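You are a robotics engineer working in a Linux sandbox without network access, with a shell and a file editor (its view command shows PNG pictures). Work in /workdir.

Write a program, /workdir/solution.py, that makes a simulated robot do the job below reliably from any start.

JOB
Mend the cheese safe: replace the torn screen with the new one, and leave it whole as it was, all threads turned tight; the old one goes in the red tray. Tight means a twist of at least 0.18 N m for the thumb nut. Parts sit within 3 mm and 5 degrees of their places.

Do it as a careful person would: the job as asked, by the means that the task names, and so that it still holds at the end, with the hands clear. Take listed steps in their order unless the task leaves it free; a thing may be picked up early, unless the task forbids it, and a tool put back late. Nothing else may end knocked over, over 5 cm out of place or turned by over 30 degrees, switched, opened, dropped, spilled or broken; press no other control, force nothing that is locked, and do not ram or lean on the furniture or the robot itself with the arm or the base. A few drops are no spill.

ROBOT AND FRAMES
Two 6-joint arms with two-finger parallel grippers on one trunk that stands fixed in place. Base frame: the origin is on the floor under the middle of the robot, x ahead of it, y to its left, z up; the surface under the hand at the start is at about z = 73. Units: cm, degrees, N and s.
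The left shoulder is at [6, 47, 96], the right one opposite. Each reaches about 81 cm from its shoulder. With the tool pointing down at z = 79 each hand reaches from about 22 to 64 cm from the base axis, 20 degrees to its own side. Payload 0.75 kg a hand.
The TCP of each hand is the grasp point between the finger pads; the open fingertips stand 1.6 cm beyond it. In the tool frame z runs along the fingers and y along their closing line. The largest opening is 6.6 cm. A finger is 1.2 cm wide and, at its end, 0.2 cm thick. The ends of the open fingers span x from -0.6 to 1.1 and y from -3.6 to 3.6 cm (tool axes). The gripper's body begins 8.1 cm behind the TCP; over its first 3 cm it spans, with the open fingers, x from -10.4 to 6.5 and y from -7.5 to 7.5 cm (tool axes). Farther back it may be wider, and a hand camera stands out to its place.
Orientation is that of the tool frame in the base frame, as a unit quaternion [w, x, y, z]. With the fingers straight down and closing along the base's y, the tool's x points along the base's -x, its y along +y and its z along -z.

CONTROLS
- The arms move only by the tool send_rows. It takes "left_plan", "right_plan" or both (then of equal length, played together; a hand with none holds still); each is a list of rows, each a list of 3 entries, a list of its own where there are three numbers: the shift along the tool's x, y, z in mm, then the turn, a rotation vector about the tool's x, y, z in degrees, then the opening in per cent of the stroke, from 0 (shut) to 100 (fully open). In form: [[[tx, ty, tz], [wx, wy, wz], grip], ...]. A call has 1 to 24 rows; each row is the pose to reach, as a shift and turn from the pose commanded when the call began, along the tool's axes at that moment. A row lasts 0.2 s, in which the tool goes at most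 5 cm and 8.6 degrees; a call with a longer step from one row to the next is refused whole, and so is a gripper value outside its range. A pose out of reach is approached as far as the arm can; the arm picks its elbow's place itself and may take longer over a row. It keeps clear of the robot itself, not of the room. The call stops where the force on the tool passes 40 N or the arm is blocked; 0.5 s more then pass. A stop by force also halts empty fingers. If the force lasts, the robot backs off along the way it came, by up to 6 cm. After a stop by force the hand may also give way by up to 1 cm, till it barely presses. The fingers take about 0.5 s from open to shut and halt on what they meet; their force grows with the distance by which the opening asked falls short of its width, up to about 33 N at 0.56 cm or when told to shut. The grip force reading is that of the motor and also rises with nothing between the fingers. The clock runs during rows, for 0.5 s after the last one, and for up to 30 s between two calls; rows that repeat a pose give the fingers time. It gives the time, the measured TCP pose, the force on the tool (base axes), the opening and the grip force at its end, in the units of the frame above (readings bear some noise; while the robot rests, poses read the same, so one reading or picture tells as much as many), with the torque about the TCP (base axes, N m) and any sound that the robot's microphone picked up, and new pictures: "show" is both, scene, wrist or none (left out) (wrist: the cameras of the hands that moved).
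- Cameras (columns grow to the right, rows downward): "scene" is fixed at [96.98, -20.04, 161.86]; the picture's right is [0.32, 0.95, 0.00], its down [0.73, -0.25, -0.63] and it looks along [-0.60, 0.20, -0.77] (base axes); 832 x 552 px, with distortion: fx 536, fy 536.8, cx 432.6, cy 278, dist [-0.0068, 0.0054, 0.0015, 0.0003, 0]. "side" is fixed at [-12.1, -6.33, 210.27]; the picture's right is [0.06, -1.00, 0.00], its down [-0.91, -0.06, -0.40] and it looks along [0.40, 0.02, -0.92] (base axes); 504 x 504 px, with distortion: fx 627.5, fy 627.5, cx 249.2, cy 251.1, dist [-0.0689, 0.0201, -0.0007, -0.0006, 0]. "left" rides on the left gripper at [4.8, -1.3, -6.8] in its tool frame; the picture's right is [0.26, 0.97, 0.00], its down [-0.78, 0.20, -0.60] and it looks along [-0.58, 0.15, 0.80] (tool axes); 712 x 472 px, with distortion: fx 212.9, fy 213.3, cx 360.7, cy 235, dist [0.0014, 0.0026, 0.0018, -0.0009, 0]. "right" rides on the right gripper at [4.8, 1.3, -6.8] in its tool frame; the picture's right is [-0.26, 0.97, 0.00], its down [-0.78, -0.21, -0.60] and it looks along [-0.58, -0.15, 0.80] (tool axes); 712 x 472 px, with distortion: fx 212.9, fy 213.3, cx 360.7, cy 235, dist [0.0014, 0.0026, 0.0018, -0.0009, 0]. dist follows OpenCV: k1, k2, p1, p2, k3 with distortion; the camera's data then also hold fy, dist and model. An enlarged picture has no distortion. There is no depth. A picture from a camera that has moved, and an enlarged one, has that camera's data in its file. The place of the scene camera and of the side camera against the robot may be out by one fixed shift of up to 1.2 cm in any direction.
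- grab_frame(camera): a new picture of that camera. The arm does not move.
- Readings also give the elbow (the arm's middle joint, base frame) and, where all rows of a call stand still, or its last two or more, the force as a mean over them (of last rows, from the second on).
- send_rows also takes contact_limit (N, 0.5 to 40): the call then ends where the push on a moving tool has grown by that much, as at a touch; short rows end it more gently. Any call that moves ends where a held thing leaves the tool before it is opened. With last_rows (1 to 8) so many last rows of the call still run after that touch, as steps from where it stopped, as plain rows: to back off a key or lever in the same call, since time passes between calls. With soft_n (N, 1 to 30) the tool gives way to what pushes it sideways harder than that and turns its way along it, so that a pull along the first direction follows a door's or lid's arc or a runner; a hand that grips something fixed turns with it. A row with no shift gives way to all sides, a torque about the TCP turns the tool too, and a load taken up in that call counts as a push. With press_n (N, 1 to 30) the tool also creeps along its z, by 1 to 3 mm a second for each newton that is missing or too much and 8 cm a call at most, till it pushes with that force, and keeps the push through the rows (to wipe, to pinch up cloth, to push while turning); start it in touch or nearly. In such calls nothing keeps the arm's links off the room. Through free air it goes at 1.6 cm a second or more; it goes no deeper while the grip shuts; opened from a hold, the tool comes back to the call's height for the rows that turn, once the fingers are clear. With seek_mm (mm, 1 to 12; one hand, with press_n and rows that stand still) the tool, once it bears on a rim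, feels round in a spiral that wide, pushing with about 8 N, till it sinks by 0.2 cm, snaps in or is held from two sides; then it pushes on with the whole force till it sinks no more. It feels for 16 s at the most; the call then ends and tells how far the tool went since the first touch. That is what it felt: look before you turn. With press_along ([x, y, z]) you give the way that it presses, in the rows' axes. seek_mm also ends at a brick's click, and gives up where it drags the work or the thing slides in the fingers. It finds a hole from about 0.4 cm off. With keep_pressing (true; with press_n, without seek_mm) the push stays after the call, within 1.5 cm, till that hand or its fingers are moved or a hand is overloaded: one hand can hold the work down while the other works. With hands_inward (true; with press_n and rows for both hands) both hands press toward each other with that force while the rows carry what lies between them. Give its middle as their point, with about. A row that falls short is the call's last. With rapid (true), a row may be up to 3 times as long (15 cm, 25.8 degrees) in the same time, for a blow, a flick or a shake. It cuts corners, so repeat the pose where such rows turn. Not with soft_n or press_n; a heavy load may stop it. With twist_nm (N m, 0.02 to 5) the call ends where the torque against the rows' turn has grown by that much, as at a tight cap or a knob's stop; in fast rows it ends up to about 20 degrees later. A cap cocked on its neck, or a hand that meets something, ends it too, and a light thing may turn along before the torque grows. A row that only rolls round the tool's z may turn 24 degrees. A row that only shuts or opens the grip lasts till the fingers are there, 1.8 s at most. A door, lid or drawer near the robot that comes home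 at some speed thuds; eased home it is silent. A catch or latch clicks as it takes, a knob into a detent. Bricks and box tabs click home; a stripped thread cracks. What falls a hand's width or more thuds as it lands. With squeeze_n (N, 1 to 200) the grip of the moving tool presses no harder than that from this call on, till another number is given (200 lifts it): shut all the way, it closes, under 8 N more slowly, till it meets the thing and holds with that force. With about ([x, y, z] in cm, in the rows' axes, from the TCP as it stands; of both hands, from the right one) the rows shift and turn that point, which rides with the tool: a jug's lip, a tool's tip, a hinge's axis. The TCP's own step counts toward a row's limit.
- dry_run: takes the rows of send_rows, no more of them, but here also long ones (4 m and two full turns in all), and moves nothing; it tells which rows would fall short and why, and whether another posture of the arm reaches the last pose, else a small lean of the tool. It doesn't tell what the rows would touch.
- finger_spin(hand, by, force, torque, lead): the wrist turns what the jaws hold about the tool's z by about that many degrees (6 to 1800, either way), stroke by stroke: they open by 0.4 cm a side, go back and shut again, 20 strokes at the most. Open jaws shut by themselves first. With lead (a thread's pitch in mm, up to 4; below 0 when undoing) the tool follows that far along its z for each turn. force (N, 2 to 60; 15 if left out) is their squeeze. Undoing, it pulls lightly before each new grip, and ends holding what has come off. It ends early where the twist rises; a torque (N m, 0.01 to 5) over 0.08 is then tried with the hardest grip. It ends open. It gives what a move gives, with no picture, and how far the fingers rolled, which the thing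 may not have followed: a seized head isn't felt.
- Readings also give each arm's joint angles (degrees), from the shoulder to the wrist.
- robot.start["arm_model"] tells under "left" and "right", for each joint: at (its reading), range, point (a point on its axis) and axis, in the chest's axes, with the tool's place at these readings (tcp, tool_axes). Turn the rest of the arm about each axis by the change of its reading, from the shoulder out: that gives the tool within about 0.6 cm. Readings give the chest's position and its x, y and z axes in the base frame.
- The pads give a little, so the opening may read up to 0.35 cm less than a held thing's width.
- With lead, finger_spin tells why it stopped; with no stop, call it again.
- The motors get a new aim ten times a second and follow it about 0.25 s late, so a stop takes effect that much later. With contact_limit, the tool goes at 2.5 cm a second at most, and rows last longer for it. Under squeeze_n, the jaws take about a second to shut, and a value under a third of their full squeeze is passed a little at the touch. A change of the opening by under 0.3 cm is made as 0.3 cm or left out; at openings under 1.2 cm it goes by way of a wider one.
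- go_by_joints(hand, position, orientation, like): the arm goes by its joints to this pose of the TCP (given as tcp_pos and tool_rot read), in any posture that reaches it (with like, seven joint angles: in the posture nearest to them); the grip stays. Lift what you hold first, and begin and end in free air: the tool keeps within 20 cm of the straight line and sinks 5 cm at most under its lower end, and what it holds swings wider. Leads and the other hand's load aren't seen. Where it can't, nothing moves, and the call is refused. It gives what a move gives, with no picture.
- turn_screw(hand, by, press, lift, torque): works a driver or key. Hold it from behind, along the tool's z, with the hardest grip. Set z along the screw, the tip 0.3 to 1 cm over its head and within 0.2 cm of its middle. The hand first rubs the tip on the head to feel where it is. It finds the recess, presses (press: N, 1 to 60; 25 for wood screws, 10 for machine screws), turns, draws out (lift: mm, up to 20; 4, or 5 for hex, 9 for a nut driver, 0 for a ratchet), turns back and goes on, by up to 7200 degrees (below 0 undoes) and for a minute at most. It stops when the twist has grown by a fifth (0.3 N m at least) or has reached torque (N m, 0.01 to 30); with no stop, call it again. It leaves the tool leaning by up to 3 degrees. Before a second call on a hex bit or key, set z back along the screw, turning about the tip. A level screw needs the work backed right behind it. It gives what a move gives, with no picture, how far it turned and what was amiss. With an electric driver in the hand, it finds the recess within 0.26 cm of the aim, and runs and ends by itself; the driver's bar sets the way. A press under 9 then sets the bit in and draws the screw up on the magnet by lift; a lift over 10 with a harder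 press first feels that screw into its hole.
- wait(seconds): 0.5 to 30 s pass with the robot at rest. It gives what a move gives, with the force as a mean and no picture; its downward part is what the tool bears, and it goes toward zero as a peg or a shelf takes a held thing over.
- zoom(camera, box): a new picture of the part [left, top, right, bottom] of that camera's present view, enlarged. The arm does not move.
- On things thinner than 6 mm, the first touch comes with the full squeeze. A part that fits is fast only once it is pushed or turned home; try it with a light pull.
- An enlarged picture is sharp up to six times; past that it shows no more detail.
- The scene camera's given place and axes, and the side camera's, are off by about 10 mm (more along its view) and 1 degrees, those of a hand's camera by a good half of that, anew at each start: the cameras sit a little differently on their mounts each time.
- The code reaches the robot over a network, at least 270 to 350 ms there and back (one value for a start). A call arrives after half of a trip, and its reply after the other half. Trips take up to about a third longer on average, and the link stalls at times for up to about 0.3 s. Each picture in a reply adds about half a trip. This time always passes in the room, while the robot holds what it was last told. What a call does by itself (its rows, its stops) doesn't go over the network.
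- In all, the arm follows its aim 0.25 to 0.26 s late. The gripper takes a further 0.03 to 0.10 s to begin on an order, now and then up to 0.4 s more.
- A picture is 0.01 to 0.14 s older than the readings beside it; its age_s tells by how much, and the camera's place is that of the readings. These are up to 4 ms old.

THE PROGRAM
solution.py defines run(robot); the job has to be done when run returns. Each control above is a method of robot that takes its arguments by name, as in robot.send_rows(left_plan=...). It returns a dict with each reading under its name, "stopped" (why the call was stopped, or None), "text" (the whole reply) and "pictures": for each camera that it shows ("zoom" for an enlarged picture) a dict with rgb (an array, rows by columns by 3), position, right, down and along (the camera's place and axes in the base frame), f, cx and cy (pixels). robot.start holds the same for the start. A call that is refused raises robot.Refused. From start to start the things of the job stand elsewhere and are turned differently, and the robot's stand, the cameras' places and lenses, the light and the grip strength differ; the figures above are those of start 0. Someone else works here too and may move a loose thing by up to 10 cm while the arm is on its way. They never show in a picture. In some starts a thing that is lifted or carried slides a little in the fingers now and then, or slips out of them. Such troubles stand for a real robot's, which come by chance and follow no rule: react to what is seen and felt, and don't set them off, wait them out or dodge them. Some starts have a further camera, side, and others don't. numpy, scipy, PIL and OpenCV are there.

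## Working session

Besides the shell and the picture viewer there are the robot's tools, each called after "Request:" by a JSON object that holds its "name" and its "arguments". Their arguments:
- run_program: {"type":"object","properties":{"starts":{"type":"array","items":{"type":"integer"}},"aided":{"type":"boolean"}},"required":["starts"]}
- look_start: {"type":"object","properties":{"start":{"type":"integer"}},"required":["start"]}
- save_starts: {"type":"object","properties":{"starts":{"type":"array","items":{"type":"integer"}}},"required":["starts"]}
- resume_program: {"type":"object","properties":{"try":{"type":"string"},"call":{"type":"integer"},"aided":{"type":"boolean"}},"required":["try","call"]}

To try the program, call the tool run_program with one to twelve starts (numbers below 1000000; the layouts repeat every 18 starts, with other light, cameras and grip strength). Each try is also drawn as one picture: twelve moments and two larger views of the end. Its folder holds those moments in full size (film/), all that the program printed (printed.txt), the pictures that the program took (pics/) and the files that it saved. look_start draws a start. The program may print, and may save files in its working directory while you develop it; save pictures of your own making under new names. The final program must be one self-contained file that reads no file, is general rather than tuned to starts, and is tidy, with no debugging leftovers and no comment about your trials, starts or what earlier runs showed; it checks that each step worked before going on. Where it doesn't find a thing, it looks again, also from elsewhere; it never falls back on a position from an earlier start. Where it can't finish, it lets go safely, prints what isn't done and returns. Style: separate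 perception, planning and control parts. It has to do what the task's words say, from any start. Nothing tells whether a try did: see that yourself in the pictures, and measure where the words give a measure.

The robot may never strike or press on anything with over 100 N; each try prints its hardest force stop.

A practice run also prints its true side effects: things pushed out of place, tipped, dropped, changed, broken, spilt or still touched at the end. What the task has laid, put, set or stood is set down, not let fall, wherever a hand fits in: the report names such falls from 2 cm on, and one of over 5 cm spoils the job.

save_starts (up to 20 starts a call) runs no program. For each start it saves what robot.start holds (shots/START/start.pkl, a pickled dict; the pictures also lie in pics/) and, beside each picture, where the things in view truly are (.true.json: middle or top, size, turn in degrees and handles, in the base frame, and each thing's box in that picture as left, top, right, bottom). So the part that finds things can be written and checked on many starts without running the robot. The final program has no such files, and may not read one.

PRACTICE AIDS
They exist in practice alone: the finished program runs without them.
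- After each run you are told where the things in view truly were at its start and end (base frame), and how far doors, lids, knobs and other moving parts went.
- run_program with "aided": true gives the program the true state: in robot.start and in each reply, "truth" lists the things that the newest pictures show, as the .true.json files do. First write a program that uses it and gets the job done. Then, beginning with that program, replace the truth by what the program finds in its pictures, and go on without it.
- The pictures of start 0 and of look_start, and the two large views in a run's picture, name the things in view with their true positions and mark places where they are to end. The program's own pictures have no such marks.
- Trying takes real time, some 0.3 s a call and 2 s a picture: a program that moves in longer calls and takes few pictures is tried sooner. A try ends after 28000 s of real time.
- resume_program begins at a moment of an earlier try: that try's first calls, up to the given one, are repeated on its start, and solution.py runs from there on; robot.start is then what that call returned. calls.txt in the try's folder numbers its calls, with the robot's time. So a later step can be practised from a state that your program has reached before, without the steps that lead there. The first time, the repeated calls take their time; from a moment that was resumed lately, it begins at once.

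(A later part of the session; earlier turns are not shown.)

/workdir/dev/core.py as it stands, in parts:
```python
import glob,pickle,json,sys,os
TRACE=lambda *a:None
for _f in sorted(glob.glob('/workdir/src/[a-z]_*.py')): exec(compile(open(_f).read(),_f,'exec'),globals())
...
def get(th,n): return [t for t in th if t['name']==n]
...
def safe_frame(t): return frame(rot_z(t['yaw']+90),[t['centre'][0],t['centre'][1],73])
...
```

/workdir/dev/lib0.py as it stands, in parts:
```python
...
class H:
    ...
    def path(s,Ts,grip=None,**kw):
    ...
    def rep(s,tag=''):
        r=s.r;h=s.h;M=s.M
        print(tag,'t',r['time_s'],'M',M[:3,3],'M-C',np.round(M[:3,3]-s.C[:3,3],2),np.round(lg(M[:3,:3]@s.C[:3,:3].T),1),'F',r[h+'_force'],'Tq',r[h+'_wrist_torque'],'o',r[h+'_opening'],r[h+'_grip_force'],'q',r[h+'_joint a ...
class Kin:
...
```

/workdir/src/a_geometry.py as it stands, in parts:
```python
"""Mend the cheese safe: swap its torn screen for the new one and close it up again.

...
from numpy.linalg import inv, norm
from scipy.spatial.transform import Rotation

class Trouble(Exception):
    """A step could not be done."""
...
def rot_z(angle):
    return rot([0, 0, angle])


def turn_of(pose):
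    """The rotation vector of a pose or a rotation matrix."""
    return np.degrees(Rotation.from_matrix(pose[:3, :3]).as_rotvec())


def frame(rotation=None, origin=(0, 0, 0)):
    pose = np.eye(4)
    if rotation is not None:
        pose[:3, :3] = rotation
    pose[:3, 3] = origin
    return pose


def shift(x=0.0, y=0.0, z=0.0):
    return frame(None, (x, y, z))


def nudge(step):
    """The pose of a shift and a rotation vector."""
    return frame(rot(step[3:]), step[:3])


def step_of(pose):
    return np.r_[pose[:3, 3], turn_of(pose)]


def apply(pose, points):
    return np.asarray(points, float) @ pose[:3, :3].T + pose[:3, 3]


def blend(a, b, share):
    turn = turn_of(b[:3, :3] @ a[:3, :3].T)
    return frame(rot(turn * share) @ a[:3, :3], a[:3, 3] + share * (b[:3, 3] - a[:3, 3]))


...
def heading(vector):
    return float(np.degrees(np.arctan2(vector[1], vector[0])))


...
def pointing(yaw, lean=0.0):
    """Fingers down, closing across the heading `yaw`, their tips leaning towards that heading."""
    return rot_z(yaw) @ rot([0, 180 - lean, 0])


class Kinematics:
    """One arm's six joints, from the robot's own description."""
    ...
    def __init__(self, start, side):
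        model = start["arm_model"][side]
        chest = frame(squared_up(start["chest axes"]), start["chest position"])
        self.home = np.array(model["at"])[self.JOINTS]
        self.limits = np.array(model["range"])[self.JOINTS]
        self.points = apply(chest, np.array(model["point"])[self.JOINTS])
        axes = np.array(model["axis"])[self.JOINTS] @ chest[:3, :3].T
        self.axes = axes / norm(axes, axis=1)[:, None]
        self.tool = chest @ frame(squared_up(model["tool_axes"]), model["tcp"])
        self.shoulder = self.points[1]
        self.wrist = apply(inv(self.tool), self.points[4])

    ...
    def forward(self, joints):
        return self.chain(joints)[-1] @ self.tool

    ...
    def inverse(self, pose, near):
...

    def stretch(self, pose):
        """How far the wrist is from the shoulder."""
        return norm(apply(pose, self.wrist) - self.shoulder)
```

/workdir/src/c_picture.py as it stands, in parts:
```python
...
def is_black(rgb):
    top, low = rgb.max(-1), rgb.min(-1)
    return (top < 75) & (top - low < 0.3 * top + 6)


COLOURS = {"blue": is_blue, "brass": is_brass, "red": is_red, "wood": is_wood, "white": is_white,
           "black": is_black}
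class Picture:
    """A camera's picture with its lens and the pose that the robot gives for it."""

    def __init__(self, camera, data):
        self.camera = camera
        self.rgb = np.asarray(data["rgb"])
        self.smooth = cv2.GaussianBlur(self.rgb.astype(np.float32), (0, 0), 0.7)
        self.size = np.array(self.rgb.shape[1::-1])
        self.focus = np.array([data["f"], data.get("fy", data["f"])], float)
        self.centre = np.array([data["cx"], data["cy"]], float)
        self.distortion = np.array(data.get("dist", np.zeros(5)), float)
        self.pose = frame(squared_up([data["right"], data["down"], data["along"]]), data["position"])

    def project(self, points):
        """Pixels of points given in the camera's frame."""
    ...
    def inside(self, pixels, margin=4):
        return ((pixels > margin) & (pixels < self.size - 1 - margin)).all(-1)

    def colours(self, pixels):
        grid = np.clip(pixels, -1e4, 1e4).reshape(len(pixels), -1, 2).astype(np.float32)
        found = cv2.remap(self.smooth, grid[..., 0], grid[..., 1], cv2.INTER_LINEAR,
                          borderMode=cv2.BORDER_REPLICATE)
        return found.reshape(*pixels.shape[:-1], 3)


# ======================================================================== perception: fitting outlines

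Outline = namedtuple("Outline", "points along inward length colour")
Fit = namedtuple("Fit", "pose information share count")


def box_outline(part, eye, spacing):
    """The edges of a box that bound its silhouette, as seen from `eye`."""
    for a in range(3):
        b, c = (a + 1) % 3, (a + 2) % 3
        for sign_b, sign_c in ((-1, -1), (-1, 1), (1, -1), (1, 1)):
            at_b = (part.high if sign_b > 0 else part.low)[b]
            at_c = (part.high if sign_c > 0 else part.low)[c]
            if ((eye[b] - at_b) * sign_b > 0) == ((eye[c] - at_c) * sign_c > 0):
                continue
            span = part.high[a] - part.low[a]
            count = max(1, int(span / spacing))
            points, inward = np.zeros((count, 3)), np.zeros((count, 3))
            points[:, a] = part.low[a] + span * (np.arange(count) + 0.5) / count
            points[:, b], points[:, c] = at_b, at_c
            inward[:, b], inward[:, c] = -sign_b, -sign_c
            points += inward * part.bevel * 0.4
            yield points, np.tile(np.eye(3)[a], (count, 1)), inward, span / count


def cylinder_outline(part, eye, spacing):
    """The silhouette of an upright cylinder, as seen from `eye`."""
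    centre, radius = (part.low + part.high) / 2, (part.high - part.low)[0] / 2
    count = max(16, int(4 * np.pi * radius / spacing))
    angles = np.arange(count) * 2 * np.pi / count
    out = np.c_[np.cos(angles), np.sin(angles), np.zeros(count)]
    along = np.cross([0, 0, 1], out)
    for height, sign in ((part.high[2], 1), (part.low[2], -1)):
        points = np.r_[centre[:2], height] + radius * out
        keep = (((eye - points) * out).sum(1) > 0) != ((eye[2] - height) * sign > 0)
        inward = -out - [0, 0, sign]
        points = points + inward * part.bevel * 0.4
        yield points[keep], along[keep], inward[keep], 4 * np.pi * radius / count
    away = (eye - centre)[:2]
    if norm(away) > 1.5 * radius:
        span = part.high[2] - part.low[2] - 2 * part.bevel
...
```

View /tmp/m.png

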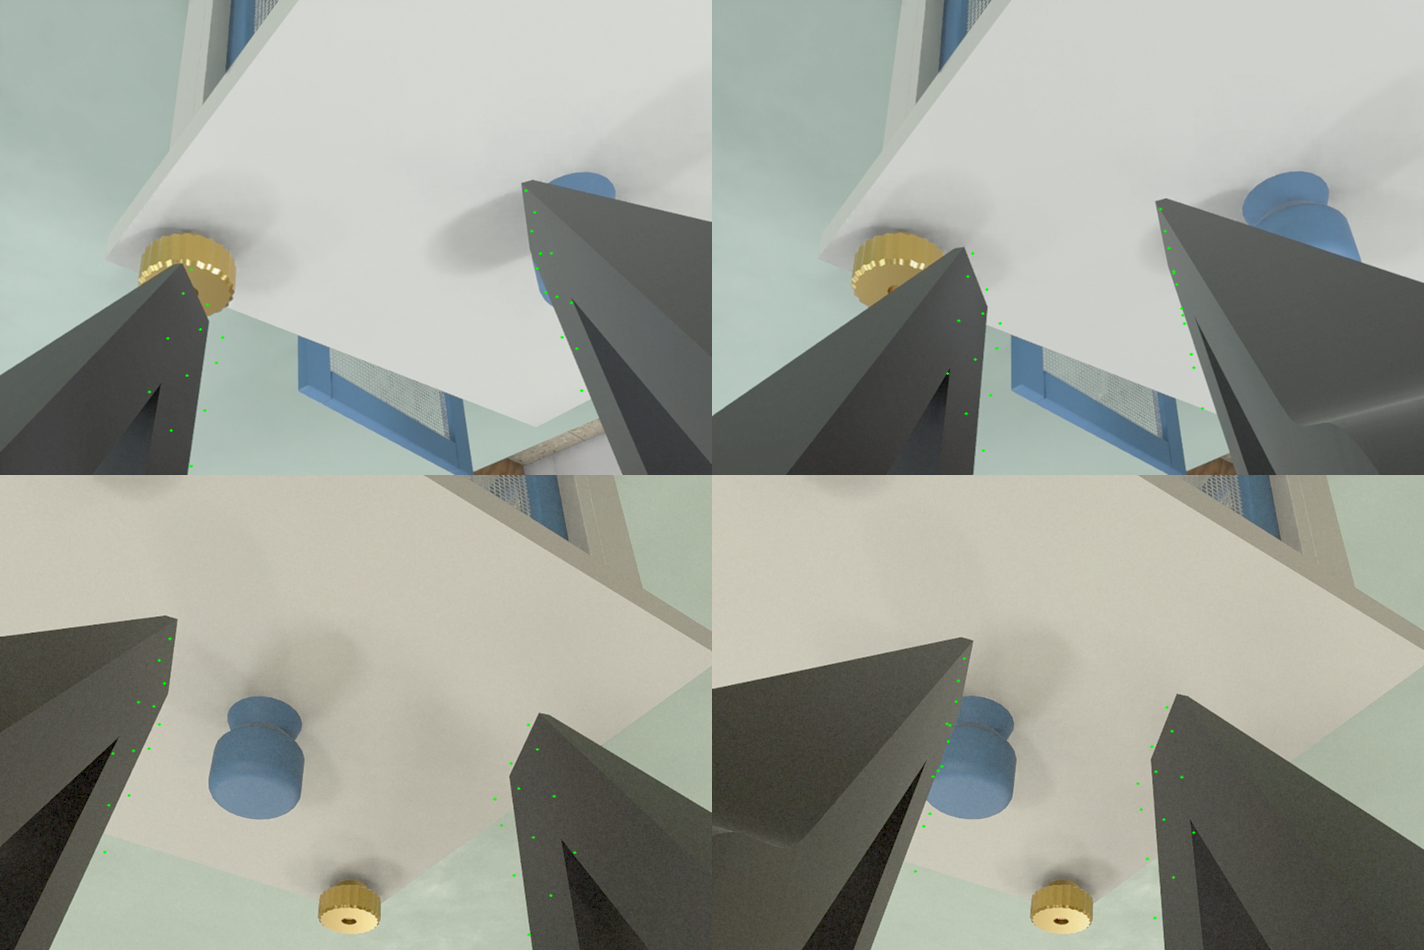

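```bash
cd /workdir/dev; cat > t7.py <<'E'
from core import *
from scipy.optimize import least_squares
res=pickle.load(open('res2.pkl','rb')); D=[]
keys=[(0,'left'),(0,'right'),(3,'left'),(3,'right'),(7,'left'),(7,'right')]
for ki,(s,h) in enumerate(keys):
    st,out=pickle.load(open(f'../runs/004_start{s}/data.pkl','rb'))
    x,X,S,L,E=res[s,h]
    for hh,C,r in [o for o in out if o[0]==h+'_zoom'][:3]:
        p=Picture(h,r['pictures']['zoom']); o=r[h+'_opening']
        v=p.smooth.max(2); m=(v<95).astype(np.uint8)
        n,lab,stt,_=cv2.connectedComponentsWithStats(m)
        m=np.isin(lab,[i for i in range(1,n) if stt[i,4]>8000]).astype(np.uint8)
        c=np.vstack([c[:,0] for c in cv2.findContours(m,cv2.RETR_EXTERNAL,cv2.CHAIN_APPROX_NONE)[0]]).astype(float)
        c=c[p.inside(c)][::3]
        D.append((ki,p,X,o,c))
def verts(g,o,sg):
    xa,xb,zt,th,sa,sb,sy,y0,sin,dz=g
    V=[]
    for z,d in((zt,0),(zt-3,3)):
        for xx in (xa-sa*d,xb+sb*d):
            V+= [[xx,sg*(o/2+y0+sin*d),z],[xx,sg*(o/2+y0+th+sy*d),z]]
    return np.array(V)
def resid(x,sel=None):
    g=x[:10]; out=[];keep=[]
    for i,(ki,p,X,o,c) in enumerate(D):
        T=inv(X@nudge(x[10+6*ki:16+6*ki]))
        for j,sg in enumerate((-1,1)):
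            uv=p.project(apply(T,verts(g,o,sg))); hull=uv[cv2.convexHull(uv.astype(np.float32),returnPoints=False)[:,0]]
            a=hull; b=np.roll(hull,-1,0); t=(b-a)/norm(b-a,axis=1)[:,None]; nn=np.c_[t[:,1],-t[:,0]]
            cc=c if sel is None else c[sel[2*i+j]]
            d=((cc[:,None]-a)*nn).sum(2).max(1)+0.5
            keep.append((abs(d)<W)&(norm(cc-uv[:4].mean(0),axis=1)<130)); out.append(d)
    if sel is None: return keep
    pr=[np.r_[(x[10+6*k:13+6*k]-res[keys[k]][0][:3])/(0.1 if k!=2 else .5),x[13+6*k:16+6*k]/0.2] for k in range(6)]
    return np.r_[np.concatenate(out)/3,np.concatenate(pr),x[9]]
x=np.r_[[-.3,.8,1.6,.2,.2,.2,.4,0,0,0],np.concatenate([np.r_[res[k][0][:3],0,0,0] for k in keys])]
for W in (40,15,5,3):
    sel=resid(x); r=least_squares(resid,x,args=(sel,),loss='cauchy',f_scale=max(W/12,0.5),max_nfev=15,diff_step=1e-4,x_scale=0.1); x=r.x
    print(W,x[:10].round(3).tolist(),np.median(abs(r.fun))*3,len(r.fun))
for k in range(6): print(keys[k],x[10+6*k:16+6*k],res[keys[k]][0][:6])
E
time python3 t7.py
```

```text
40 [-0.24, 0.781, 1.666, 0.155, 0.308, 0.198, 0.454, 0.013, 0.079, 0.0] 0.490543892058517 3590
15 [-0.221, 0.79, 1.619, 0.156, 0.321, 0.203, 0.438, 0.009, 0.084, -0.0] 0.3421975605712646 3385
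5 [-0.233, 0.776, 1.626, 0.158, 0.322, 0.205, 0.433, 0.009, 0.085, -0.0] 0.31817188757210957 3320
3 [-0.231, 0.777, 1.625, 0.158, 0.324, 0.205, 0.433, 0.008, 0.085, -0.0] 0.31626202315009544 3296
(0, 'left') [-0.23 -0.05 -0.22  0.   -0.    0.02] [-0.29 -0.05 -0.05  0.01  0.02  0.02]
(0, 'right') [-0.07 -0.11 -0.75 -0.    0.32 -0.11] [-0.06 -0.05 -0.76 -0.01 -0.04 -0.04]
(3, 'left') [-0.52  0.22 -1.07 -0.27 -0.41 -0.13] [-0.52  0.19 -1.4  -0.63 -0.22 -0.08]
(3, 'right') [-0.2   0.53 -0.07 -0.4   0.01 -0.14] [-0.12  0.5  -0.17 -0.39 -0.21 -0.16]
(7, 'left') [ 0.04  0.17 -0.13 -0.01  0.09 -0.71] [ 0.1   0.14 -0.09  0.05 -0.02  0.  ]
(7, 'right') [ 0.24  0.28 -0.44  0.07  0.01 -0.13] [ 0.27  0.29 -0.57  0.03 -0.22 -0.17]
real	0m9.935s
user	0m11.798s
sys	0m0.407s
```

```bash
cd /workdir/src; sed -i 's/^from scipy.spatial.transform import Rotation/from scipy.spatial import ConvexHull\nfrom scipy.spatial.transform import Rotation/' a_geometry.py
python3 - <<'E'
s=open('a_geometry.py').read()
s=s.replace('''    def stretch(self, pose):''','''    def refined(self, joints, position):
        """Coarse joint readings, corrected by the finer reading of the tool's position."""
        tool, jacobian = self.jacobian(joints)
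        return joints + np.linalg.pinv(jacobian[:3]) @ (position - tool[:3, 3])

    def stretch(self, pose):''')
open('a_geometry.py','w').write(s)
s=open('c_picture.py').read()
i=s.index('# ======================================================================== perception: fitting outlines')
s=s[:i]
s=s.replace('''    def __init__(self, camera, data):''','''    def __init__(self, camera, data, gain=1.0):''').replace('''(0, 0), 0.7)''','''(0, 0), 0.7) * np.float32(gain)''')
s+='''# ======================================================================== perception: fitting outlines

Outline = namedtuple("Outline", "points along inward length colour")
Fit = namedtuple("Fit", "pose information share count")


def hidden(solids, eye, points):
    """Which of the points are behind one of the solids."""
    behind = np.zeros(len(points), bool)
    for solid in solids:
        behind |= solid.hides(eye, points)
    return behind


def visible_outline(picture, solids, pose, screens):
    """The sampled outline of a thing at `pose` in the camera's frame, as far as the picture can show it."""
    eye = inv(pose)[:3, 3]
    pieces = [solid.outline(eye, np.clip(4 * norm(solid.middle - eye) / picture.focus[0], 0.12, 0.5))
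              for solid in solids if solid.colour]
    line = Outline(*(np.concatenate(column) for column in zip(*pieces)))
    points = apply(pose, line.points)
    keep = (points[:, 2] > 2) & picture.inside(picture.project(points)) & ~hidden(solids, eye, line.points)
    for other_pose, other_solids in screens:
        back = inv(other_pose)
        keep[keep] = ~hidden(other_solids, back[:3, 3], apply(back, points[keep]))
    return Outline(*(column[keep] for column in line))


def outward_normals(picture, pose, line):
    pixels = picture.project(apply(pose, line.points))
    along = picture.project(apply(pose, line.points + 0.01 * line.along)) - pixels
    normals = np.c_[along[:, 1], -along[:, 0]] / np.maximum(norm(along, axis=1), 1e-9)[:, None]
    inward = picture.project(apply(pose, line.points + 0.01 * line.inward)) - pixels
    return pixels, normals * np.where((inward * normals).sum(1) > 0, -1, 1)[:, None]


def ends_patch(inner, outer, colours):
    """Whether a patch of the colour can end between each pair of inner and outer samples."""
    good = np.zeros(inner.shape[:-1], bool)
    for name in np.unique(colours):
        rows, test = colours == name, COLOURS[name]
        beyond = is_black(outer[rows]) if name == "white" else test(outer[rows]) | is_black(outer[rows])
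        good[rows] = test(inner[rows]) & ~beyond
    return good


def find_edges(picture, pixels, normals, reach, colours):
    """Along each outward normal, the offsets of the strongest edges that end a patch of the colour."""
    steps = np.arange(-np.ceil(reach.max()) - 3, np.ceil(reach.max()) + 3.5)
    lines = pixels[:, None] + steps[None, :, None] * normals[:, None]
    across = np.c_[-normals[:, 1], normals[:, 0]][:, None]
    profile = sum(picture.colours(lines + k * across) for k in (-1.2, 0, 1.2)) / 3
    slope = norm(profile[:, 2:] - profile[:, :-2], axis=2) / 2
    before, middle, after = slope[:, 1:-3], slope[:, 2:-2], slope[:, 3:-1]
    good = (middle >= before) & (middle > after) & (middle > 2.0) & (abs(steps[3:-3]) <= reach[:, None])
    good &= ends_patch(profile[:, 1:-5], profile[:, 6:], colours)
    bend = np.minimum(before - 2 * middle + after, -1e-6)
    offsets = steps[3:-3] + np.clip(0.5 * (before - after) / bend, -0.5, 0.5)
    strength = np.where(good, middle, 0)
    best = np.argsort(-strength, 1)[:, :3]
    strength = np.take_along_axis(strength, best, 1)
    return np.where(strength > 0.3 * strength[:, :1], np.take_along_axis(offsets, best, 1), 1e3)


def fit_outline(picture, solids, expected, doubt, screens=(), first=None):
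    """Refine a thing's pose in the camera's frame by its outline.

    `doubt` is the covariance of `expected`; `screens` lists (pose, solids) of what may hide the thing;
    `first` is a better guess to begin from.
    """
    pose, prior, fit = expected if first is None else first, inv(doubt + 1e-8 * np.eye(6)), None
    for widest in (25, 10, 4, 3) if first is None else (8, 5, 3):
        line = visible_outline(picture, solids, pose, screens)
        if len(line.points) >= 8:
            pixels = picture.project(apply(pose, line.points))
            clear = ~is_black(picture.colours(pixels[:, None])[:, 0]) | (line.colour == "black")
            line = Outline(*(column[clear] for column in line))
        if len(line.points) < 8:
            return None
        pixels, normals = outward_normals(picture, pose, line)

        def drift(trial):
            return ((picture.project(apply(trial, line.points)) - pixels) * normals).sum(1)

        slopes = np.stack([drift(pose @ nudge(step)) / 0.01 for step in 0.01 * np.eye(6)], 1)
        noise = np.hypot(0.3, 0.02 * picture.focus[0] / apply(pose, line.points)[:, 2])
        spread = np.sqrt(np.einsum("ij,jk,ik->i", slopes, doubt, slopes))
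        reach = np.minimum(2.5 * spread + 3 * noise + 1.5, widest * np.maximum(1, noise / 0.6))
        edges = find_edges(picture, pixels, normals, reach, line.colour)
        for scale in (0.7, 0.5, 0.35, 0.25, 0.18, 0.18):
            misses = edges - drift(pose)[:, None]
            miss = misses[np.arange(len(misses)), abs(misses).argmin(1)]
            width = np.maximum(scale * reach, 2 * noise)
            weight = line.length / 2.0 / noise ** 2 / (1 + (miss / width) ** 2) ** 2
            information = slopes.T @ (slopes * weight[:, None])
            pull = slopes.T @ (weight * miss) - prior @ step_of(inv(expected) @ pose)
            pose = pose @ nudge(np.linalg.solve(information + prior, pull))
        close = abs(miss) < 2.5 * noise
        fit = Fit(pose, information, close.mean(), int(close.sum()))
        TRACE(picture, pose, line, close)
    return fit


def rough_poses(picture, solids, expected, doubt, screens=(), count=5):
    """The likeliest few poses of a thing whose place is too uncertain for following its edges."""
    random = np.random.default_rng(0)
    values, vectors = np.linalg.eigh(doubt + 1e-8 * np.eye(6))
    root = vectors * np.sqrt(values)
    line = visible_outline(picture, solids, expected, screens)
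    if len(line.points) < 8:
        return []
    share = np.zeros(len(line.points))
    for name in np.unique(line.colour):
        share[line.colour == name] = 1 / np.sqrt((line.colour == name).sum())
    chosen = random.choice(len(share), min(90, len(share)), replace=False, p=share / share.sum())
    line = Outline(*(column[chosen] for column in line))
    normals = outward_normals(picture, expected, line)[1][:, None]

    def scores(draws, gap):
        steps = draws @ root.T
        turns = Rotation.from_rotvec(np.radians(steps[:, 3:])).as_matrix()
        points = np.einsum("nij,pj->pni", turns, line.points) + steps[:, :3]
        pixels = picture.project(apply(expected, points))
        inner, outer = picture.colours(pixels - gap * normals), picture.colours(pixels + gap * normals)
        tint = norm(inner / (inner.sum(-1, keepdims=True) + 30) - outer / (outer.sum(-1, keepdims=True) + 30),
                    axis=-1)
        good = ends_patch(inner, outer, line.colour) & picture.inside(pixels)
        return (good * np.minimum(tint / 0.03, 1)).mean(0) - 0.004 * (draws ** 2).sum(1)

    draws = 1.3 * random.standard_normal((5000, 6))
    for gap, scatter in ((5, 0.35), (4, 0.2), (3, 0.1)):
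        best = draws[np.argsort(-scores(draws, gap))[:40]]
        draws = np.vstack([best, np.repeat(best, 30, 0) + scatter * random.standard_normal((1200, 6))])
    found = []
    for draw in draws[np.argsort(-scores(draws, 2))[:300]]:
        if len(found) < count and all(norm(draw - other) > 1.0 for other in found):
            found.append(draw)
    return [expected @ nudge(root @ draw) for draw in found]


'''
open('c_picture.py','w').write(s)
E
cat > b_shapes.py <<'E'
# ======================================================================== shapes

class Solid:
    """A convex body. One without a colour is never looked for: it only hides what is behind it."""

    def __init__(self, corners, colour=None):
        self.corners, self.colour = np.array(corners, float), colour
        self.middle = self.corners.mean(0)
        hull = ConvexHull(self.corners)
        self.planes = np.unique(hull.equations.round(6), axis=0)
        pairs = [(i, j) for i, around in enumerate(hull.neighbors) for j in around
                 if j > i and norm(hull.equations[i] - hull.equations[j]) > 1e-5]
        self.ends = np.array([self.corners[np.intersect1d(hull.simplices[i], hull.simplices[j])]
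                              for i, j in pairs])
        self.sides = hull.equations[np.array(pairs)]

    def moved(self, pose):
        return Solid(apply(pose, self.corners), self.colour)

    def outline(self, eye, spacing):
        """Points along the silhouette as seen from `eye`: the columns of an Outline."""
        facing = self.sides @ np.r_[eye, 1] > 0
        rim = facing[:, 0] != facing[:, 1]
        starts, spans = self.ends[rim, 0], self.ends[rim, 1] - self.ends[rim, 0]
        lengths = norm(spans, axis=1)
        counts = np.round(lengths / spacing + 0.2).astype(int)
        which = np.repeat(np.arange(len(counts)), counts)
        shares = (np.arange(len(which)) - (np.cumsum(counts) - counts)[which] + 0.5) / counts[which]
        return (starts[which] + spans[which] * shares[:, None], (spans / lengths[:, None])[which],
                -self.sides[rim, :, :3].sum(1)[which], lengths[which] / counts[which],
                np.full(len(which), self.colour))

    def hides(self, eye, points):
        height = self.planes @ np.r_[eye, 1] + 0.02
        rate = (points - eye) @ self.planes[:, :3].T
        crossing = -height / np.where(abs(rate) < 1e-9, 1e-9, rate)
        enter = np.where(rate < 0, crossing, -np.inf).max(1)
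        leave = np.where(rate >= 0, crossing, np.inf).min(1)
        return (enter < leave) & (enter < 1) & (leave > 0)


def box(x, y, z, colour=None, bevel=0.0):
    """A box between the given bounds, with its edges cut back by `bevel`."""
    corners = np.array([[a, b, c] for a in x for b in y for c in z], float)
    if bevel:
        inward = bevel * np.sign(corners.mean(0) - corners)
        corners = np.vstack([corners + inward * (1 - axis) for axis in np.eye(3)])
    return Solid(corners, colour)


def turned(profile, colour=None, x=0.0, y=0.0):
    """An upright round body from its (radius, height) profile."""
    angles = np.radians(np.arange(0, 360, 15))
    return Solid([[x + radius * np.cos(angle), y + radius * np.sin(angle), height]
                  for radius, height in profile for angle in angles], colour)


def moved(solids, pose):
    return [solid.moved(pose) for solid in solids]


def fingers(opening):
    """The ends of a hand's fingers in its tool frame."""
    def section(sign, back, swell=0.0):
        return [[x, sign * (opening / 2 + y), FINGER_END - back]
                for x in (-0.23 - 0.324 * back - swell, 0.78 + 0.205 * back + swell)
                for y in (0.01 + 0.085 * back - swell, 0.17 + 0.433 * back + swell)]
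    return [solid for sign in (-1, 1) for solid in (
        Solid(section(sign, 0) + section(sign, 2.6), "black"),
        Solid(section(sign, 2.2, 0.1) + section(sign, 7.0, 0.1)))]


FINGER_END = 1.62
TABLE_HEIGHT = 73.0

# The safe's frame: origin on the table under its middle, the studs at (-x, +y) and (+x, -y).
STUDS = np.array([[-7.75, 7.75], [7.75, -7.75]])
POST_TOP, ROOF_TOP = 15.2, 16.2
# The roof's and a nut's frames: origin in the middle of the underside.
ROOF = [box((-9.6, 9.6), (-9.6, 9.6), (0, 1.0), "white"),
        turned([(1.1, 2.2), (1.3, 2.4), (1.3, 3.8), (1.1, 4.0)], "blue"),
        turned([(1.1, 1.0), (0.9, 2.3)])]
NUT = [turned([(1.2, 0.6), (1.27, 0.67), (1.27, 1.53), (1.2, 1.6)], "brass"),
       turned([(0.7, 0), (0.7, 0.7)])]
SAFE = [box((-8.8, 8.8), (-8.8, 8.8), (0, 15.2))]
SHUT_SAFE = moved(ROOF, shift(z=POST_TOP)) + [part for stud in STUDS for part in moved(NUT, shift(*stud, ROOF_TOP))]


E
cat > d_world.py <<'E'
# ======================================================================== perception: the world

class Belief:
    """A joint Gaussian over named groups of six numbers."""

    def __init__(self):
        self.mean, self.cov, self.slots = np.zeros(0), np.zeros((0, 0)), {}

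    def reset(self, name, spread):
        if name not in self.slots:
            self.slots[name] = np.arange(6) + len(self.mean)
            self.mean, self.cov = np.pad(self.mean, (0, 6)), np.pad(self.cov, (0, 6))
        self.fade(name, np.zeros(6), spread)

    def fade(self, name, keep, spread):
        """Keep a share of what is known of a group and let the rest go back to `spread` about zero."""
        at = self.slots[name]
        self.mean[at] *= keep
        self.cov[at] *= keep[:, None]
        self.cov[:, at] *= keep
        self.loosen(name, np.sqrt(1 - keep ** 2) * spread)

    def loosen(self, name, spread):
        at = self.slots[name]
        self.cov[at, at] += np.square(spread)

    def linearise(self, predict, names):
        """A predicted pose and how it is nudged by each number of the named groups."""
        pose = predict(self.mean)
        back, slopes = inv(pose), np.zeros((6, len(self.mean)))
        for index in np.concatenate([self.slots[name] for name in names]):
            if self.cov[index, index] > 0:
                trial = self.mean.copy()
                trial[index] += 0.01
                slopes[:, index] = step_of(back @ predict(trial)) / 0.01
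        return pose, slopes

    def learn(self, slopes, step, information):
        """Take in a fit that moved the predicted pose by `step`."""
        cross = self.cov @ slopes.T
        doubt = slopes @ cross
        self.mean = self.mean + cross @ np.linalg.solve(doubt + 1e-8 * np.eye(6), step)
        self.cov = self.cov - cross @ information @ inv(np.eye(6) + doubt @ information) @ cross.T
        self.cov = (self.cov + self.cov.T) / 2


Thing = namedtuple("Thing", "parent pose solids")


class World:
    """Where the hands, the cameras and the things truly are, as far as the pictures have shown.

    Each thing hangs from a parent at a nominal pose, with an unknown nudge. Each arm has unknown fixed
    offsets in its joints, and some play that changes as it moves.
    """
    JOINT_OFFSETS = (1.3, 0.7, 0.7, 3.0, 1.0, 1.8)
    JOINT_PLAY = np.array([0.08, 0.1, 0.12, 0.2, 0.2, 0.2])

    def __init__(self, start):
        self.belief, self.things, self.gains = Belief(), {}, {}
        self.arms = {side: Kinematics(start, side) for side in ("left", "right")}
        self.joints = {side: arm.home for side, arm in self.arms.items()}
        self.openings = {side: start[side + "_opening"] for side in self.arms}
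        self.put("table", None, shift(z=TABLE_HEIGHT), (0, 0, 0.4, 0, 0, 0))
        for side in self.arms:
            self.belief.reset(side, self.JOINT_OFFSETS)
            self.belief.reset(side + " play", self.JOINT_PLAY)
        for camera, data in start["pictures"].items():
            pose = Picture(camera, data).pose
            if camera in self.arms:
                self.put(camera + " camera", camera, inv(self.arms[camera].tool) @ pose,
                         (0.4, 0.4, 0.6, 0.3, 0.3, 0.3))
            else:
                self.put(camera + " camera", None, pose, (0.9, 0.9, 1.3, 0.8, 0.8, 0.8))

    def put(self, name, parent, pose, spread, solids=None):
        """Begin anew with a thing, at `pose` in its parent's frame."""
        if solids is None:
            solids = self.things[name].solids if name in self.things else []
        self.things[name] = Thing(parent, pose, solids)
        self.belief.reset(name, spread)

    def moved_to(self, side, joints):
        keep = np.exp(-abs(joints - self.joints[side]).max() / 25 - abs(joints - self.joints[side]) / 4)
        self.belief.fade(side + " play", keep, self.JOINT_PLAY)
        self.joints[side] = joints

    def offsets(self, side, state=None):
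        state = self.belief.mean if state is None else state
        return state[self.belief.slots[side]] + state[self.belief.slots[side + " play"]]

    def pose(self, name, state=None):
        if name is None:
            return np.eye(4)
        state = self.belief.mean if state is None else state
        if name in self.arms:
            return self.arms[name].forward(self.joints[name] + self.offsets(name, state))
        thing = self.things[name]
        return self.pose(thing.parent, state) @ thing.pose @ nudge(state[self.belief.slots[name]])

    def within(self, outer, name, state=None):
        """The pose of one thing in another's frame."""
        return inv(self.pose(outer, state)) @ self.pose(name, state)

    def groups(self, name):
        if name is None:
            return set()
        return {name, name + " play"} if name in self.arms else {name} | self.groups(self.things[name].parent)

    def expect(self, outer, name):
        """The pose of one thing in another's frame, its slopes and its covariance."""
        pose, slopes = self.belief.linearise(lambda state: self.within(outer, name, state),
                                             self.groups(outer) ^ self.groups(name))
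        return pose, slopes, slopes @ self.belief.cov @ slopes.T

    def solids(self, name):
        return fingers(self.openings[name]) if name in self.arms else self.things[name].solids

    def picture(self, camera, data):
        picture = Picture(camera, data, self.gains.get(camera, 1.0))
        if camera in self.arms:
            tool = picture.pose @ inv(self.things[camera + " camera"].pose)
            self.moved_to(camera, self.arms[camera].inverse(tool, self.joints[camera]))
        return picture

    def balance(self, picture, pixels):
        """Set a camera's white balance by pixels that mostly show the white roof."""
        samples = picture.rgb[tuple(pixels[picture.inside(pixels)].round().astype(int).T[::-1])]
        samples = samples[samples.min(1) > 0.6 * np.percentile(samples.min(1), 90)] if len(samples) else samples
        if len(samples) >= 10:
            gain = self.gains[picture.camera] = 200 / np.median(samples, 0)
            picture.smooth = cv2.GaussianBlur(picture.rgb.astype(np.float32), (0, 0), 0.7) * np.float32(gain)

    def observe(self, picture, name, least=0.55, search=False):
        """Look for a thing where it is expected and learn from it. Returns the fit, or None if not seen."""
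        camera, solids = picture.camera + " camera", self.solids(name)
        expected, slopes, doubt = self.expect(camera, name)
        screens = [(self.within(camera, other), self.solids(other)) for other in [*self.things, *self.arms]
                   if other != name and self.solids(other) and not search]
        guesses = rough_poses(picture, solids, expected, doubt, screens) if search else [None]
        fits = [fit_outline(picture, solids, expected, doubt, screens, guess) for guess in guesses]
        fit = max(filter(None, fits), key=lambda fit: fit.share * fit.count, default=None)
        if fit:
            step = step_of(inv(expected) @ fit.pose)
            surprise = step @ np.linalg.solve(doubt + 1e-8 * np.eye(6), step)
            SEEN(picture, name, fit, step, surprise)
            if fit.share >= least and surprise < 60:
                self.belief.learn(slopes, step, fit.information)
                return fit
        return None


E
cat > f_control.py <<'E'
# ======================================================================== control

class Arm:
    """Moves one hand to true poses, making up for the joints' offsets and their friction."""
    STICK = np.array([0.2, 0.55, 0.4, 0.25, 0.15, 0.25])
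    STROKE = 6.6

    def __init__(self, robot, world, side):
        self.robot, self.world, self.side, self.kinematics = robot, world, side, world.arms[side]
        self.command = self.kinematics.tool
        self.sag = np.array([0.05, 0.2, 0.1, 0, 0.1, 0.1])
        self.lead = np.zeros(6)
        self.grip = 100.0
        self.take_in(robot.start)

    def take_in(self, reply):
        self.reply = reply
        joints = np.array(self.reading("joint angles"))[Kinematics.JOINTS]
        self.world.moved_to(self.side, self.kinematics.refined(joints, self.reading("tcp_pos")))
        self.world.openings[self.side] = self.opening

    def reading(self, name):
        return np.array(self.reply[f"{self.side}_{name}"])

    @property
    def pose(self):
        return self.world.pose(self.side)

    @property
    def joints(self):
        return self.world.joints[self.side]

    @property
    def aim(self):
        return self.kinematics.inverse(self.command, self.joints)

    @property
    def opening(self):
        return float(self.reading("opening"))

    def joints_for(self, pose, near=None):
        """The readings that the joints give when the hand truly is at `pose`."""
        offsets = self.world.offsets(self.side)
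        return self.kinematics.inverse(pose, (self.joints if near is None else near) + offsets) - offsets

    def send(self, commands, grips=None, **options):
        """Play commanded poses as rows. Returns why the robot stopped, or None."""
        grips = [self.grip] * len(commands) if grips is None else grips
        for first in range(0, len(commands), 24):
            batch = list(zip(commands, grips))[first:first + 24]
            steps = [step_of(inv(self.command) @ command) for command, _ in batch]
            rows = [[(10 * step[:3]).tolist(), step[3:].tolist(), float(grip)]
                    for step, (_, grip) in zip(steps, batch)]
            self.take_in(self.robot.send_rows(**{self.side + "_plan": rows}, **options))
            self.command, self.grip = batch[-1]
            if self.reply["stopped"]:
                self.command, self.lead = self.kinematics.forward(self.joints - self.sag), np.zeros(6)
                return self.reply["stopped"]
        return None

    def commands_for(self, poses):
        """The commands that take the hand through true poses, each joint led by what it sticks."""
        commands, joints, last = [], self.joints, self.command
        for pose in poses:
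            ahead = self.joints_for(pose, joints)
            self.lead = np.clip(self.lead + 8 * self.STICK * (ahead - joints), -self.STICK, self.STICK)
            command, joints = self.kinematics.forward(ahead + self.lead - self.sag), ahead
            step = step_of(inv(last) @ command)
            count = int(max(norm(step[:3]) / 4.8, norm(step[3:]) / 8.4)) + 1
            commands += [blend(last, command, (k + 1) / count) for k in range(count)]
            last = command
        return commands

    def follow(self, poses, **options):
        return self.send(self.commands_for(poses), **options)

    def line_to(self, pose, pace=2.5):
        start = self.pose
        step = step_of(inv(start) @ pose)
        count = int(max(norm(step[:3]) / pace, norm(step[3:]) / 6.8)) + 1
        return [blend(start, pose, (k + 1) / count) for k in range(count)]

    def go(self, pose, pace=2.5, **options):
        """A straight move, at `pace` cm a row at the most."""
        stopped = self.follow(self.line_to(pose, pace), **options)
        if stopped:
            raise Trouble(f"the {self.side} arm was stopped: {stopped}")

    def settle(self, pose, across=0.06, upright=0.1, rounds=6):
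        """Correct what friction has left of a move through free air. Returns the error that remains."""
        for round_ in range(rounds + 1):
            error = pose[:3, 3] - self.pose[:3, 3]
            turn = norm(turn_of(pose @ inv(self.pose)))
            if round_ == rounds or (norm(error[:2]) < across and abs(error[2]) < upright and turn < 0.7):
                return error
            short = self.joints_for(pose) - self.joints
            lead = np.where(abs(short) > 0.05, np.sign(short) * self.STICK, self.lead)
            aim = self.aim + 0.9 * short * (abs(short) > 0.05) + 0.6 * (lead - self.lead)
            self.lead = lead
            self.send([self.kinematics.forward(aim)])
            self.sag += 0.25 * (self.joints - aim + self.lead - self.sag)

    def set_grip(self, opening, squeeze=None):
        options = {} if squeeze is None else {"squeeze_n": squeeze}
        self.send([self.command], [min(100.0, 100 * opening / self.STROKE)], **options)

    def look(self):
        return self.world.picture(self.side, self.robot.grab_frame(camera=self.side)["pictures"][self.side])


E
cd ../dev; sed -i 's/^TRACE=lambda \*a:None/TRACE=lambda *a:None\nSEEN=lambda *a:None/' core.py
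cat > t8.py <<'E'
import core,time
from core import *
last=[None]
core.SEEN=lambda p,n,f,st,su:print('  ',n,round(f.share,2),f.count,st,round(su,1))
for s in map(int,sys.argv[1:]):
  st,out=pickle.load(open(f'../runs/004_start{s}/data.pkl','rb'))
  S=safe_frame(get(st['truth'],'cheese safe')[0]); S[2,3]=0
  W=World(st); W.put('safe','table',S@nudge([1.5,-1,0,0,0,2]),(1.5,1.5,0,0,0,2),SHUT_SAFE)
  for h in ('left','right'):
    k=0
    for hh,C,r in out:
        if hh!=h or k>7: continue
        W.moved_to(h,np.array(r[h+'_joint angles'])[Kinematics.JOINTS]); p=W.picture(h,r['pictures'][h]); t=time.time()
        if k==0:
            g=np.array([[x,y,16.2] for x in range(-5,6) for y in range(-5,6)]); W.balance(p,p.project(apply(W.within(h+' camera','safe'),g))); print(W.gains)
            W.observe(p,h)
        W.observe(p,'safe',search=k<3); k+=1
    print(s,h,W.belief.mean[W.belief.slots[h]],W.belief.mean[W.belief.slots[h+' camera']],step_of(inv(S)@W.pose('safe')),time.time()-t)
E
python3 t8.py 3 0
```

```text
{'left': array([0.87, 0.99, 1.16])}
   left 0.97 57 [-0.25  0.67  1.   -0.05  0.05  0.  ] 5.6
   safe 0.86 201 [-1.78  0.74 -0.15 -0.8   0.83 -1.1 ] 1.9
   safe 0.86 211 [-0.02  0.37 -0.1   0.41  0.17  0.21] 1.3
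   safe 0.8 165 [ 0.14  0.03  0.07 -0.02 -0.29  0.13] 0.3
   safe 0.82 199 [ 0.06  0.06 -0.02  0.01 -0.15 -0.14] 0.6
   safe 0.76 184 [ 0.08 -0.   -0.03 -0.01 -0.01  0.1 ] 0.6
   safe 0.68 160 [ 0.06 -0.09 -0.07  0.04 -0.15 -0.21] 3.6
   safe 0.86 136 [-0.04  0.08  0.05  0.14 -0.02 -0.01] 1.4
   safe 0.79 175 [-0.02 -0.02 -0.04 -0.02  0.04  0.05] 0.3
3 left [-0.39 -0.15  0.13 -0.54 -0.19 -0.67] [-0.57  0.24 -1.03 -0.15 -0.09 -0.07] [ 0.36  0.45 73.03  0.    0.    0.68] 0.03182625770568848
{'left': array([0.87, 0.99, 1.16]), 'right': array([0.8 , 0.8 , 0.89])}
   right 1.0 32 [ 0.38  0.28  0.44 -0.05  0.05  0.04] 2.6
   safe 0.85 199 [ 0.07  0.4   0.58  1.23 -1.5  -0.7 ] 3.0
   safe 0.8 177 [-0.07 -0.03 -0.03 -0.11 -0.06 -0.03] 0.8
   safe 0.84 171 [ 0.02  0.   -0.11 -0.17 -0.05 -0.13] 2.9
   safe 0.83 125 [-0.09 -0.18 -0.06 -0.43 -0.06  0.15] 1.5
   safe 0.84 141 [-0.03  0.15 -0.06  0.11  0.04  0.12] 2.0
   safe 0.81 139 [-0.08  0.04  0.06  0.07  0.09 -0.08] 0.6
   safe 0.85 132 [ 0.04 -0.14  0.01 -0.15 -0.02 -0.1 ] 1.1
   safe 0.81 153 [-0.07  0.03 -0.01  0.01  0.03  0.07] 0.2
3 right [-1.13  0.11 -0.13  2.19  0.94 -1.69] [-0.18  0.56 -0.15 -0.35  0.1  -0.14] [ 0.   -0.11 73.04  0.    0.    0.06] 0.029222726821899414
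{'left': array([1.19, 1.17, 1.2 ])}
   left 0.98 63 [-0.1   0.25  0.14  0.01  0.01 -0.06] 0.5
   safe 0.88 202 [-0.05  0.88  0.62  2.61 -4.52 -5.45] 6.5
   safe 0.87 138 [ 0.09 -0.02 -0.07  0.01 -0.18  0.1 ] 0.2
   safe 0.78 195 [ 0.21  0.22  0.02  0.06 -0.11  0.24] 2.9
   safe 0.78 176 [ 0.33 -0.01  0.08  0.05 -0.43 -0.03] 2.4
   safe 0.87 163 [-0.15  0.04 -0.12  0.15  0.07 -0.08] 2.3
   safe 0.81 164 [-0.08 -0.08  0.06 -0.06  0.04 -0.05] 0.6
   safe 0.85 191 [ 0.19 -0.02  0.08 -0.05 -0.18  0.07] 1.3
   safe 0.87 182 [-0.12 -0.03 -0.01 -0.02  0.13 -0.04] 0.4
0 left [-1.52 -0.22 -0.21  4.38  1.06  1.38] [-0.24 -0.06 -0.15  0.03  0.08  0.03] [-0.18 -0.33 73.05  0.    0.    0.46] 0.03646206855773926
{'left': array([1.19, 1.17, 1.2 ]), 'right': array([1.03, 1.01, 1.04])}
   right 0.95 57 [-0.49 -0.13  0.48 -0.04 -0.01  0.06] 1.5
   safe 0.86 178 [-0.35  0.62 -0.31  2.    1.62 -1.33] 1.4
   safe 0.82 201 [-0.07  0.06 -0.05 -0.14  0.01 -0.05] 1.7
   safe 0.77 159 [-0.1   0.07 -0.02 -0.02  0.06  0.06] 0.9
   safe 0.82 195 [-0.11  0.13 -0.01  0.13  0.08 -0.1 ] 1.9
   safe 0.79 185 [ 0.03 -0.02  0.   -0.04 -0.03  0.03] 0.1
   safe 0.89 196 [-0.08  0.04  0.06  0.03  0.02  0.04] 0.7
   safe 0.85 194 [ 0.04 -0.05 -0.1  -0.15 -0.05 -0.01] 1.4
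   safe 0.84 184 [-0.03  0.13  0.02  0.14  0.02  0.11] 1.2
0 right [ 0.62 -0.23  0.3  -1.75  0.46 -0.88] [-0.01 -0.14 -0.74 -0.24  0.09 -0.07] [-0.27 -0.35 73.02  0.    0.    0.29] 0.032865047454833984
```

```bash
cd /workdir; ls src dev; cat > dev/harness.py <<'E'
"development only: logging, checkpoints, truth"
import core,time,os,pickle,copy,sys
from core import *
LOG=open('log.txt','a',buffering=1)
def log(*a): print(*a,file=LOG)
class Tap:
    "counts calls and keeps the newest truth"
    def __init__(s,robot):
        s._r=robot; s.start=robot.start; s.Refused=robot.Refused; s.n=0; s.truth=robot.start.get('truth'); s.t=robot.start.get('time_s',0); s.t0=time.time()
    def __getattr__(s,name):
        if name.startswith('_'): raise AttributeError(name)
        f=getattr(s._r,name)
        def call(**kw):
            s.n+=1; r=f(**kw)
            if r.get('truth'): s.truth=r['truth']
            s.t=r.get('time_s',s.t)
            extra={k:v for k,v in r.items() if not k.startswith(('left','right','chest')) and k not in('text','truth','pictures','time_s','arm_model','taken') and v and name!='zoom'}
            if extra: log(f'  !! call {s.n} {name}',extra)
            return r
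        return call
    def __reduce__(s): return (type(None),())
    def tr(s,*names): return ' '.join(f"[{t['name']} {t.get('centre')} {t['yaw']} {t.get('tilt')}]" for t in s.truth or [] if t['name'] in names)
last=[None]; K=[0]; SAVE=[False]
def _trace(*a): last[0]=a
def _seen(p,n,f,st,su):
    log(f'     see {p.camera} {n} {f.share:.2f} {f.count} {st} chi {su:.1f}')
    if SAVE[0]:
        line=visible_outline(p,SAVE[1](n),f.pose,()); a=last[0]
        p.dbg=draw(p,apply(a[1],a[2].points),a[3],im=getattr(p,'dbg',None))
        if not hasattr(p,'k'): K[0]+=1; p.k=K[0]
        cv2.imwrite(f'dbg_{p.k:03d}_{p.camera}.jpg',p.dbg[...,::-1])
core.TRACE=_trace; core.SEEN=_seen
def rep(A,tag=''):
    log(f"{tag} n{A.robot.n} t{A.robot.t} P{A.pose[:3,3]} F{A.reading('force')} Tq{A.reading('wrist_torque')} o{A.opening} g{A.reading('grip_force')} q{A.joints}")
E
cat > solution.py <<'E'
import sys; sys.path.insert(0,'/workdir/dev')
from harness import *
def views(A,centre):
    d=centre-A.kinematics.shoulder; az=heading(d); out=[]
    for dy,lean,roll,dist in ((0,20,0,16),(35,25,60,14),(0,10,130,13),(-35,25,0,14),(0,15,-70,13),(0,15,-130,13),(0,35,0,15)):
        for more in range(0,40,3):
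            R=pointing(az+dy,lean+more)@rot_z(roll); T=frame(R,centre-R[:,2]*dist)
            if A.kinematics.stretch(T)<57.5 and T[2,3]>centre[2]+8: out.append(T); break
    return out
def run(robot):
    robot=Tap(robot); W=World(robot.start); SAVE[:]=[True,W.solids]
    L,R=Arm(robot,W,'left'),Arm(robot,W,'right')
    S=safe_frame(get(robot.truth,'cheese safe')[0]); S[2,3]=0
    W.put('safe','table',S,(1.5,1.5,0,0,0,2),SHUT_SAFE)
    for A,O,sg in((R,L,-1),(L,R,1)):
        O.go(frame(pointing(0,10),[30,-sg*38,108]),4)
        for k,T in enumerate(views(A,apply(W.pose('safe'),[0,0,ROOF_TOP]))):
            A.go(T,4); p=A.look()
            if k==0:
                g=np.array([[x,y,16.2] for x in range(-5,6) for y in range(-5,6)]); W.balance(p,p.project(apply(W.within(A.side+' camera','safe'),g)))
            if k in(0,3): W.observe(p,A.side)
            W.observe(p,'safe',search=k<3)
    log(step_of(inv(S)@W.pose('safe')))
    W.things['safe']=W.things['safe']._replace(solids=moved(ROOF,shift(z=POST_TOP)))
    for i in(0,1): W.put(f'nut{i}','safe',shift(*STUDS[i],ROOF_TOP),(.03,.03,.02,0,0,0),NUT)
    pickle.dump((robot.n,W,L,R),open('ck_cal.pkl','wb')); log('ck',robot.n)
    A=L; az=heading(W.pose('nut0')[:3,3]-A.kinematics.shoulder)
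    def at(yaw,up=0):
        return frame(pointing(yaw),W.pose('nut0')[:3,3]+[0,0,2.0+up])@shift(-0.1,0,0)
    def see():
        W.belief.loosen('safe',(.1,.1,0,0,0,.5)); W.belief.loosen('nut0',(0,0,.1,0,0,0)); p=A.look(); W.observe(p,'safe'); W.observe(p,'nut0')
        log('nut',W.within('safe','nut0')[:3,3],'in hand',W.within(A.side,'nut0')[:3,3],robot.tr('thumb nut','cheese safe'))
    A.grip=60
    A.go(at(az-150,4)); see()
    for k in range(8):
        A.go(at(az-150),1); see(); log('settle',A.settle(at(az-150))); rep(A,'at')
        A.set_grip(0,25); rep(A,'shut')
        for j in range(5 if k==0 else 1):
            n=3 if k==0 else 15
            c=A.command; A.send([c@frame(rot_z(-20*(i+1))) for i in range(n)]); rep(A,'turned')
        see(); robot.zoom(camera='scene',box=[490,190,570,260])
        A.set_grip(4.0); see()
        c=A.command; A.send([c@frame(rot_z(20*(i+1))) for i in range(15)]); rep(A,'back')
    print('real',time.time()-robot.t0)
E
```

```text
dev:
__pycache__
core.py
lib0.py
res1.pkl
res2.pkl
t1.py
t2.py
t3.py
t4.py
t5.py
t6.py
t7.py
t8.py
vis0.py

src:
a_geometry.py
b_shapes.py
c_picture.py
d_world.py
f_control.py
```

Request:
{"name": "run_program", "arguments": {"starts": [0], "aided": true}}

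```text
start 0: the program ran to its end; ended at 236 s after 151 calls; force stops 0; side effects: none; picture: runs/007_start0/film.png
truly, at the start (base frame, cm): cheese safe middle [45.0, 12.9, 81.8], turned -84.0 degrees; new screen middle [61.1, 23.0, 80.4], turned -96.0 degrees; fly screen middle [45.7, 5.5, 81.6], turned 6.0 degrees; fly screen middle [52.3, 13.6, 81.6], turned -84.0 degrees; fly screen middle [44.2, 20.2, 81.6], turned 6.0 degrees; safe roof middle [45.0, 12.9, 90.2], turned -84.0 degrees; thumb nut middle [36.4, 19.7, 90.0], turned -84.0 degrees; thumb nut middle [53.5, 6.0, 90.0], turned -84.0 degrees; torn screen middle [37.6, 12.1, 81.6], turned -84.0 degrees; scrap tray top [55.4, -27.1, 73.4], turned 88.0 degrees; screen holder middle [61.1, 23.0, 74.5], turned -96.0 degrees; red tray middle [55.4, -27.1, 74.2], turned 88.0 degrees
truly, at the end (base frame, cm): cheese safe middle [45.5, 12.3, 81.8], turned -84.0 degrees; new screen middle [61.1, 23.0, 80.4], turned -96.0 degrees; fly screen middle [46.3, 5.0, 81.6], turned 6.0 degrees; fly screen middle [52.9, 13.2, 81.6], turned -84.0 degrees; fly screen middle [44.7, 19.7, 81.6], turned 6.0 degrees; safe roof middle [45.5, 12.3, 90.2], turned -84.0 degrees; thumb nut middle [37.0, 19.2, 90.6], turned 147.0 degrees; thumb nut middle [54.1, 5.5, 90.0], turned -84.0 degrees; torn screen middle [38.2, 11.6, 81.6], turned -84.0 degrees; scrap tray top [55.4, -27.1, 73.4], turned 88.0 degrees; screen holder middle [61.1, 23.0, 74.5], turned -96.0 degrees; red tray middle [55.4, -27.1, 74.2], turned 88.0 degrees
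real 279.7736003398895
```

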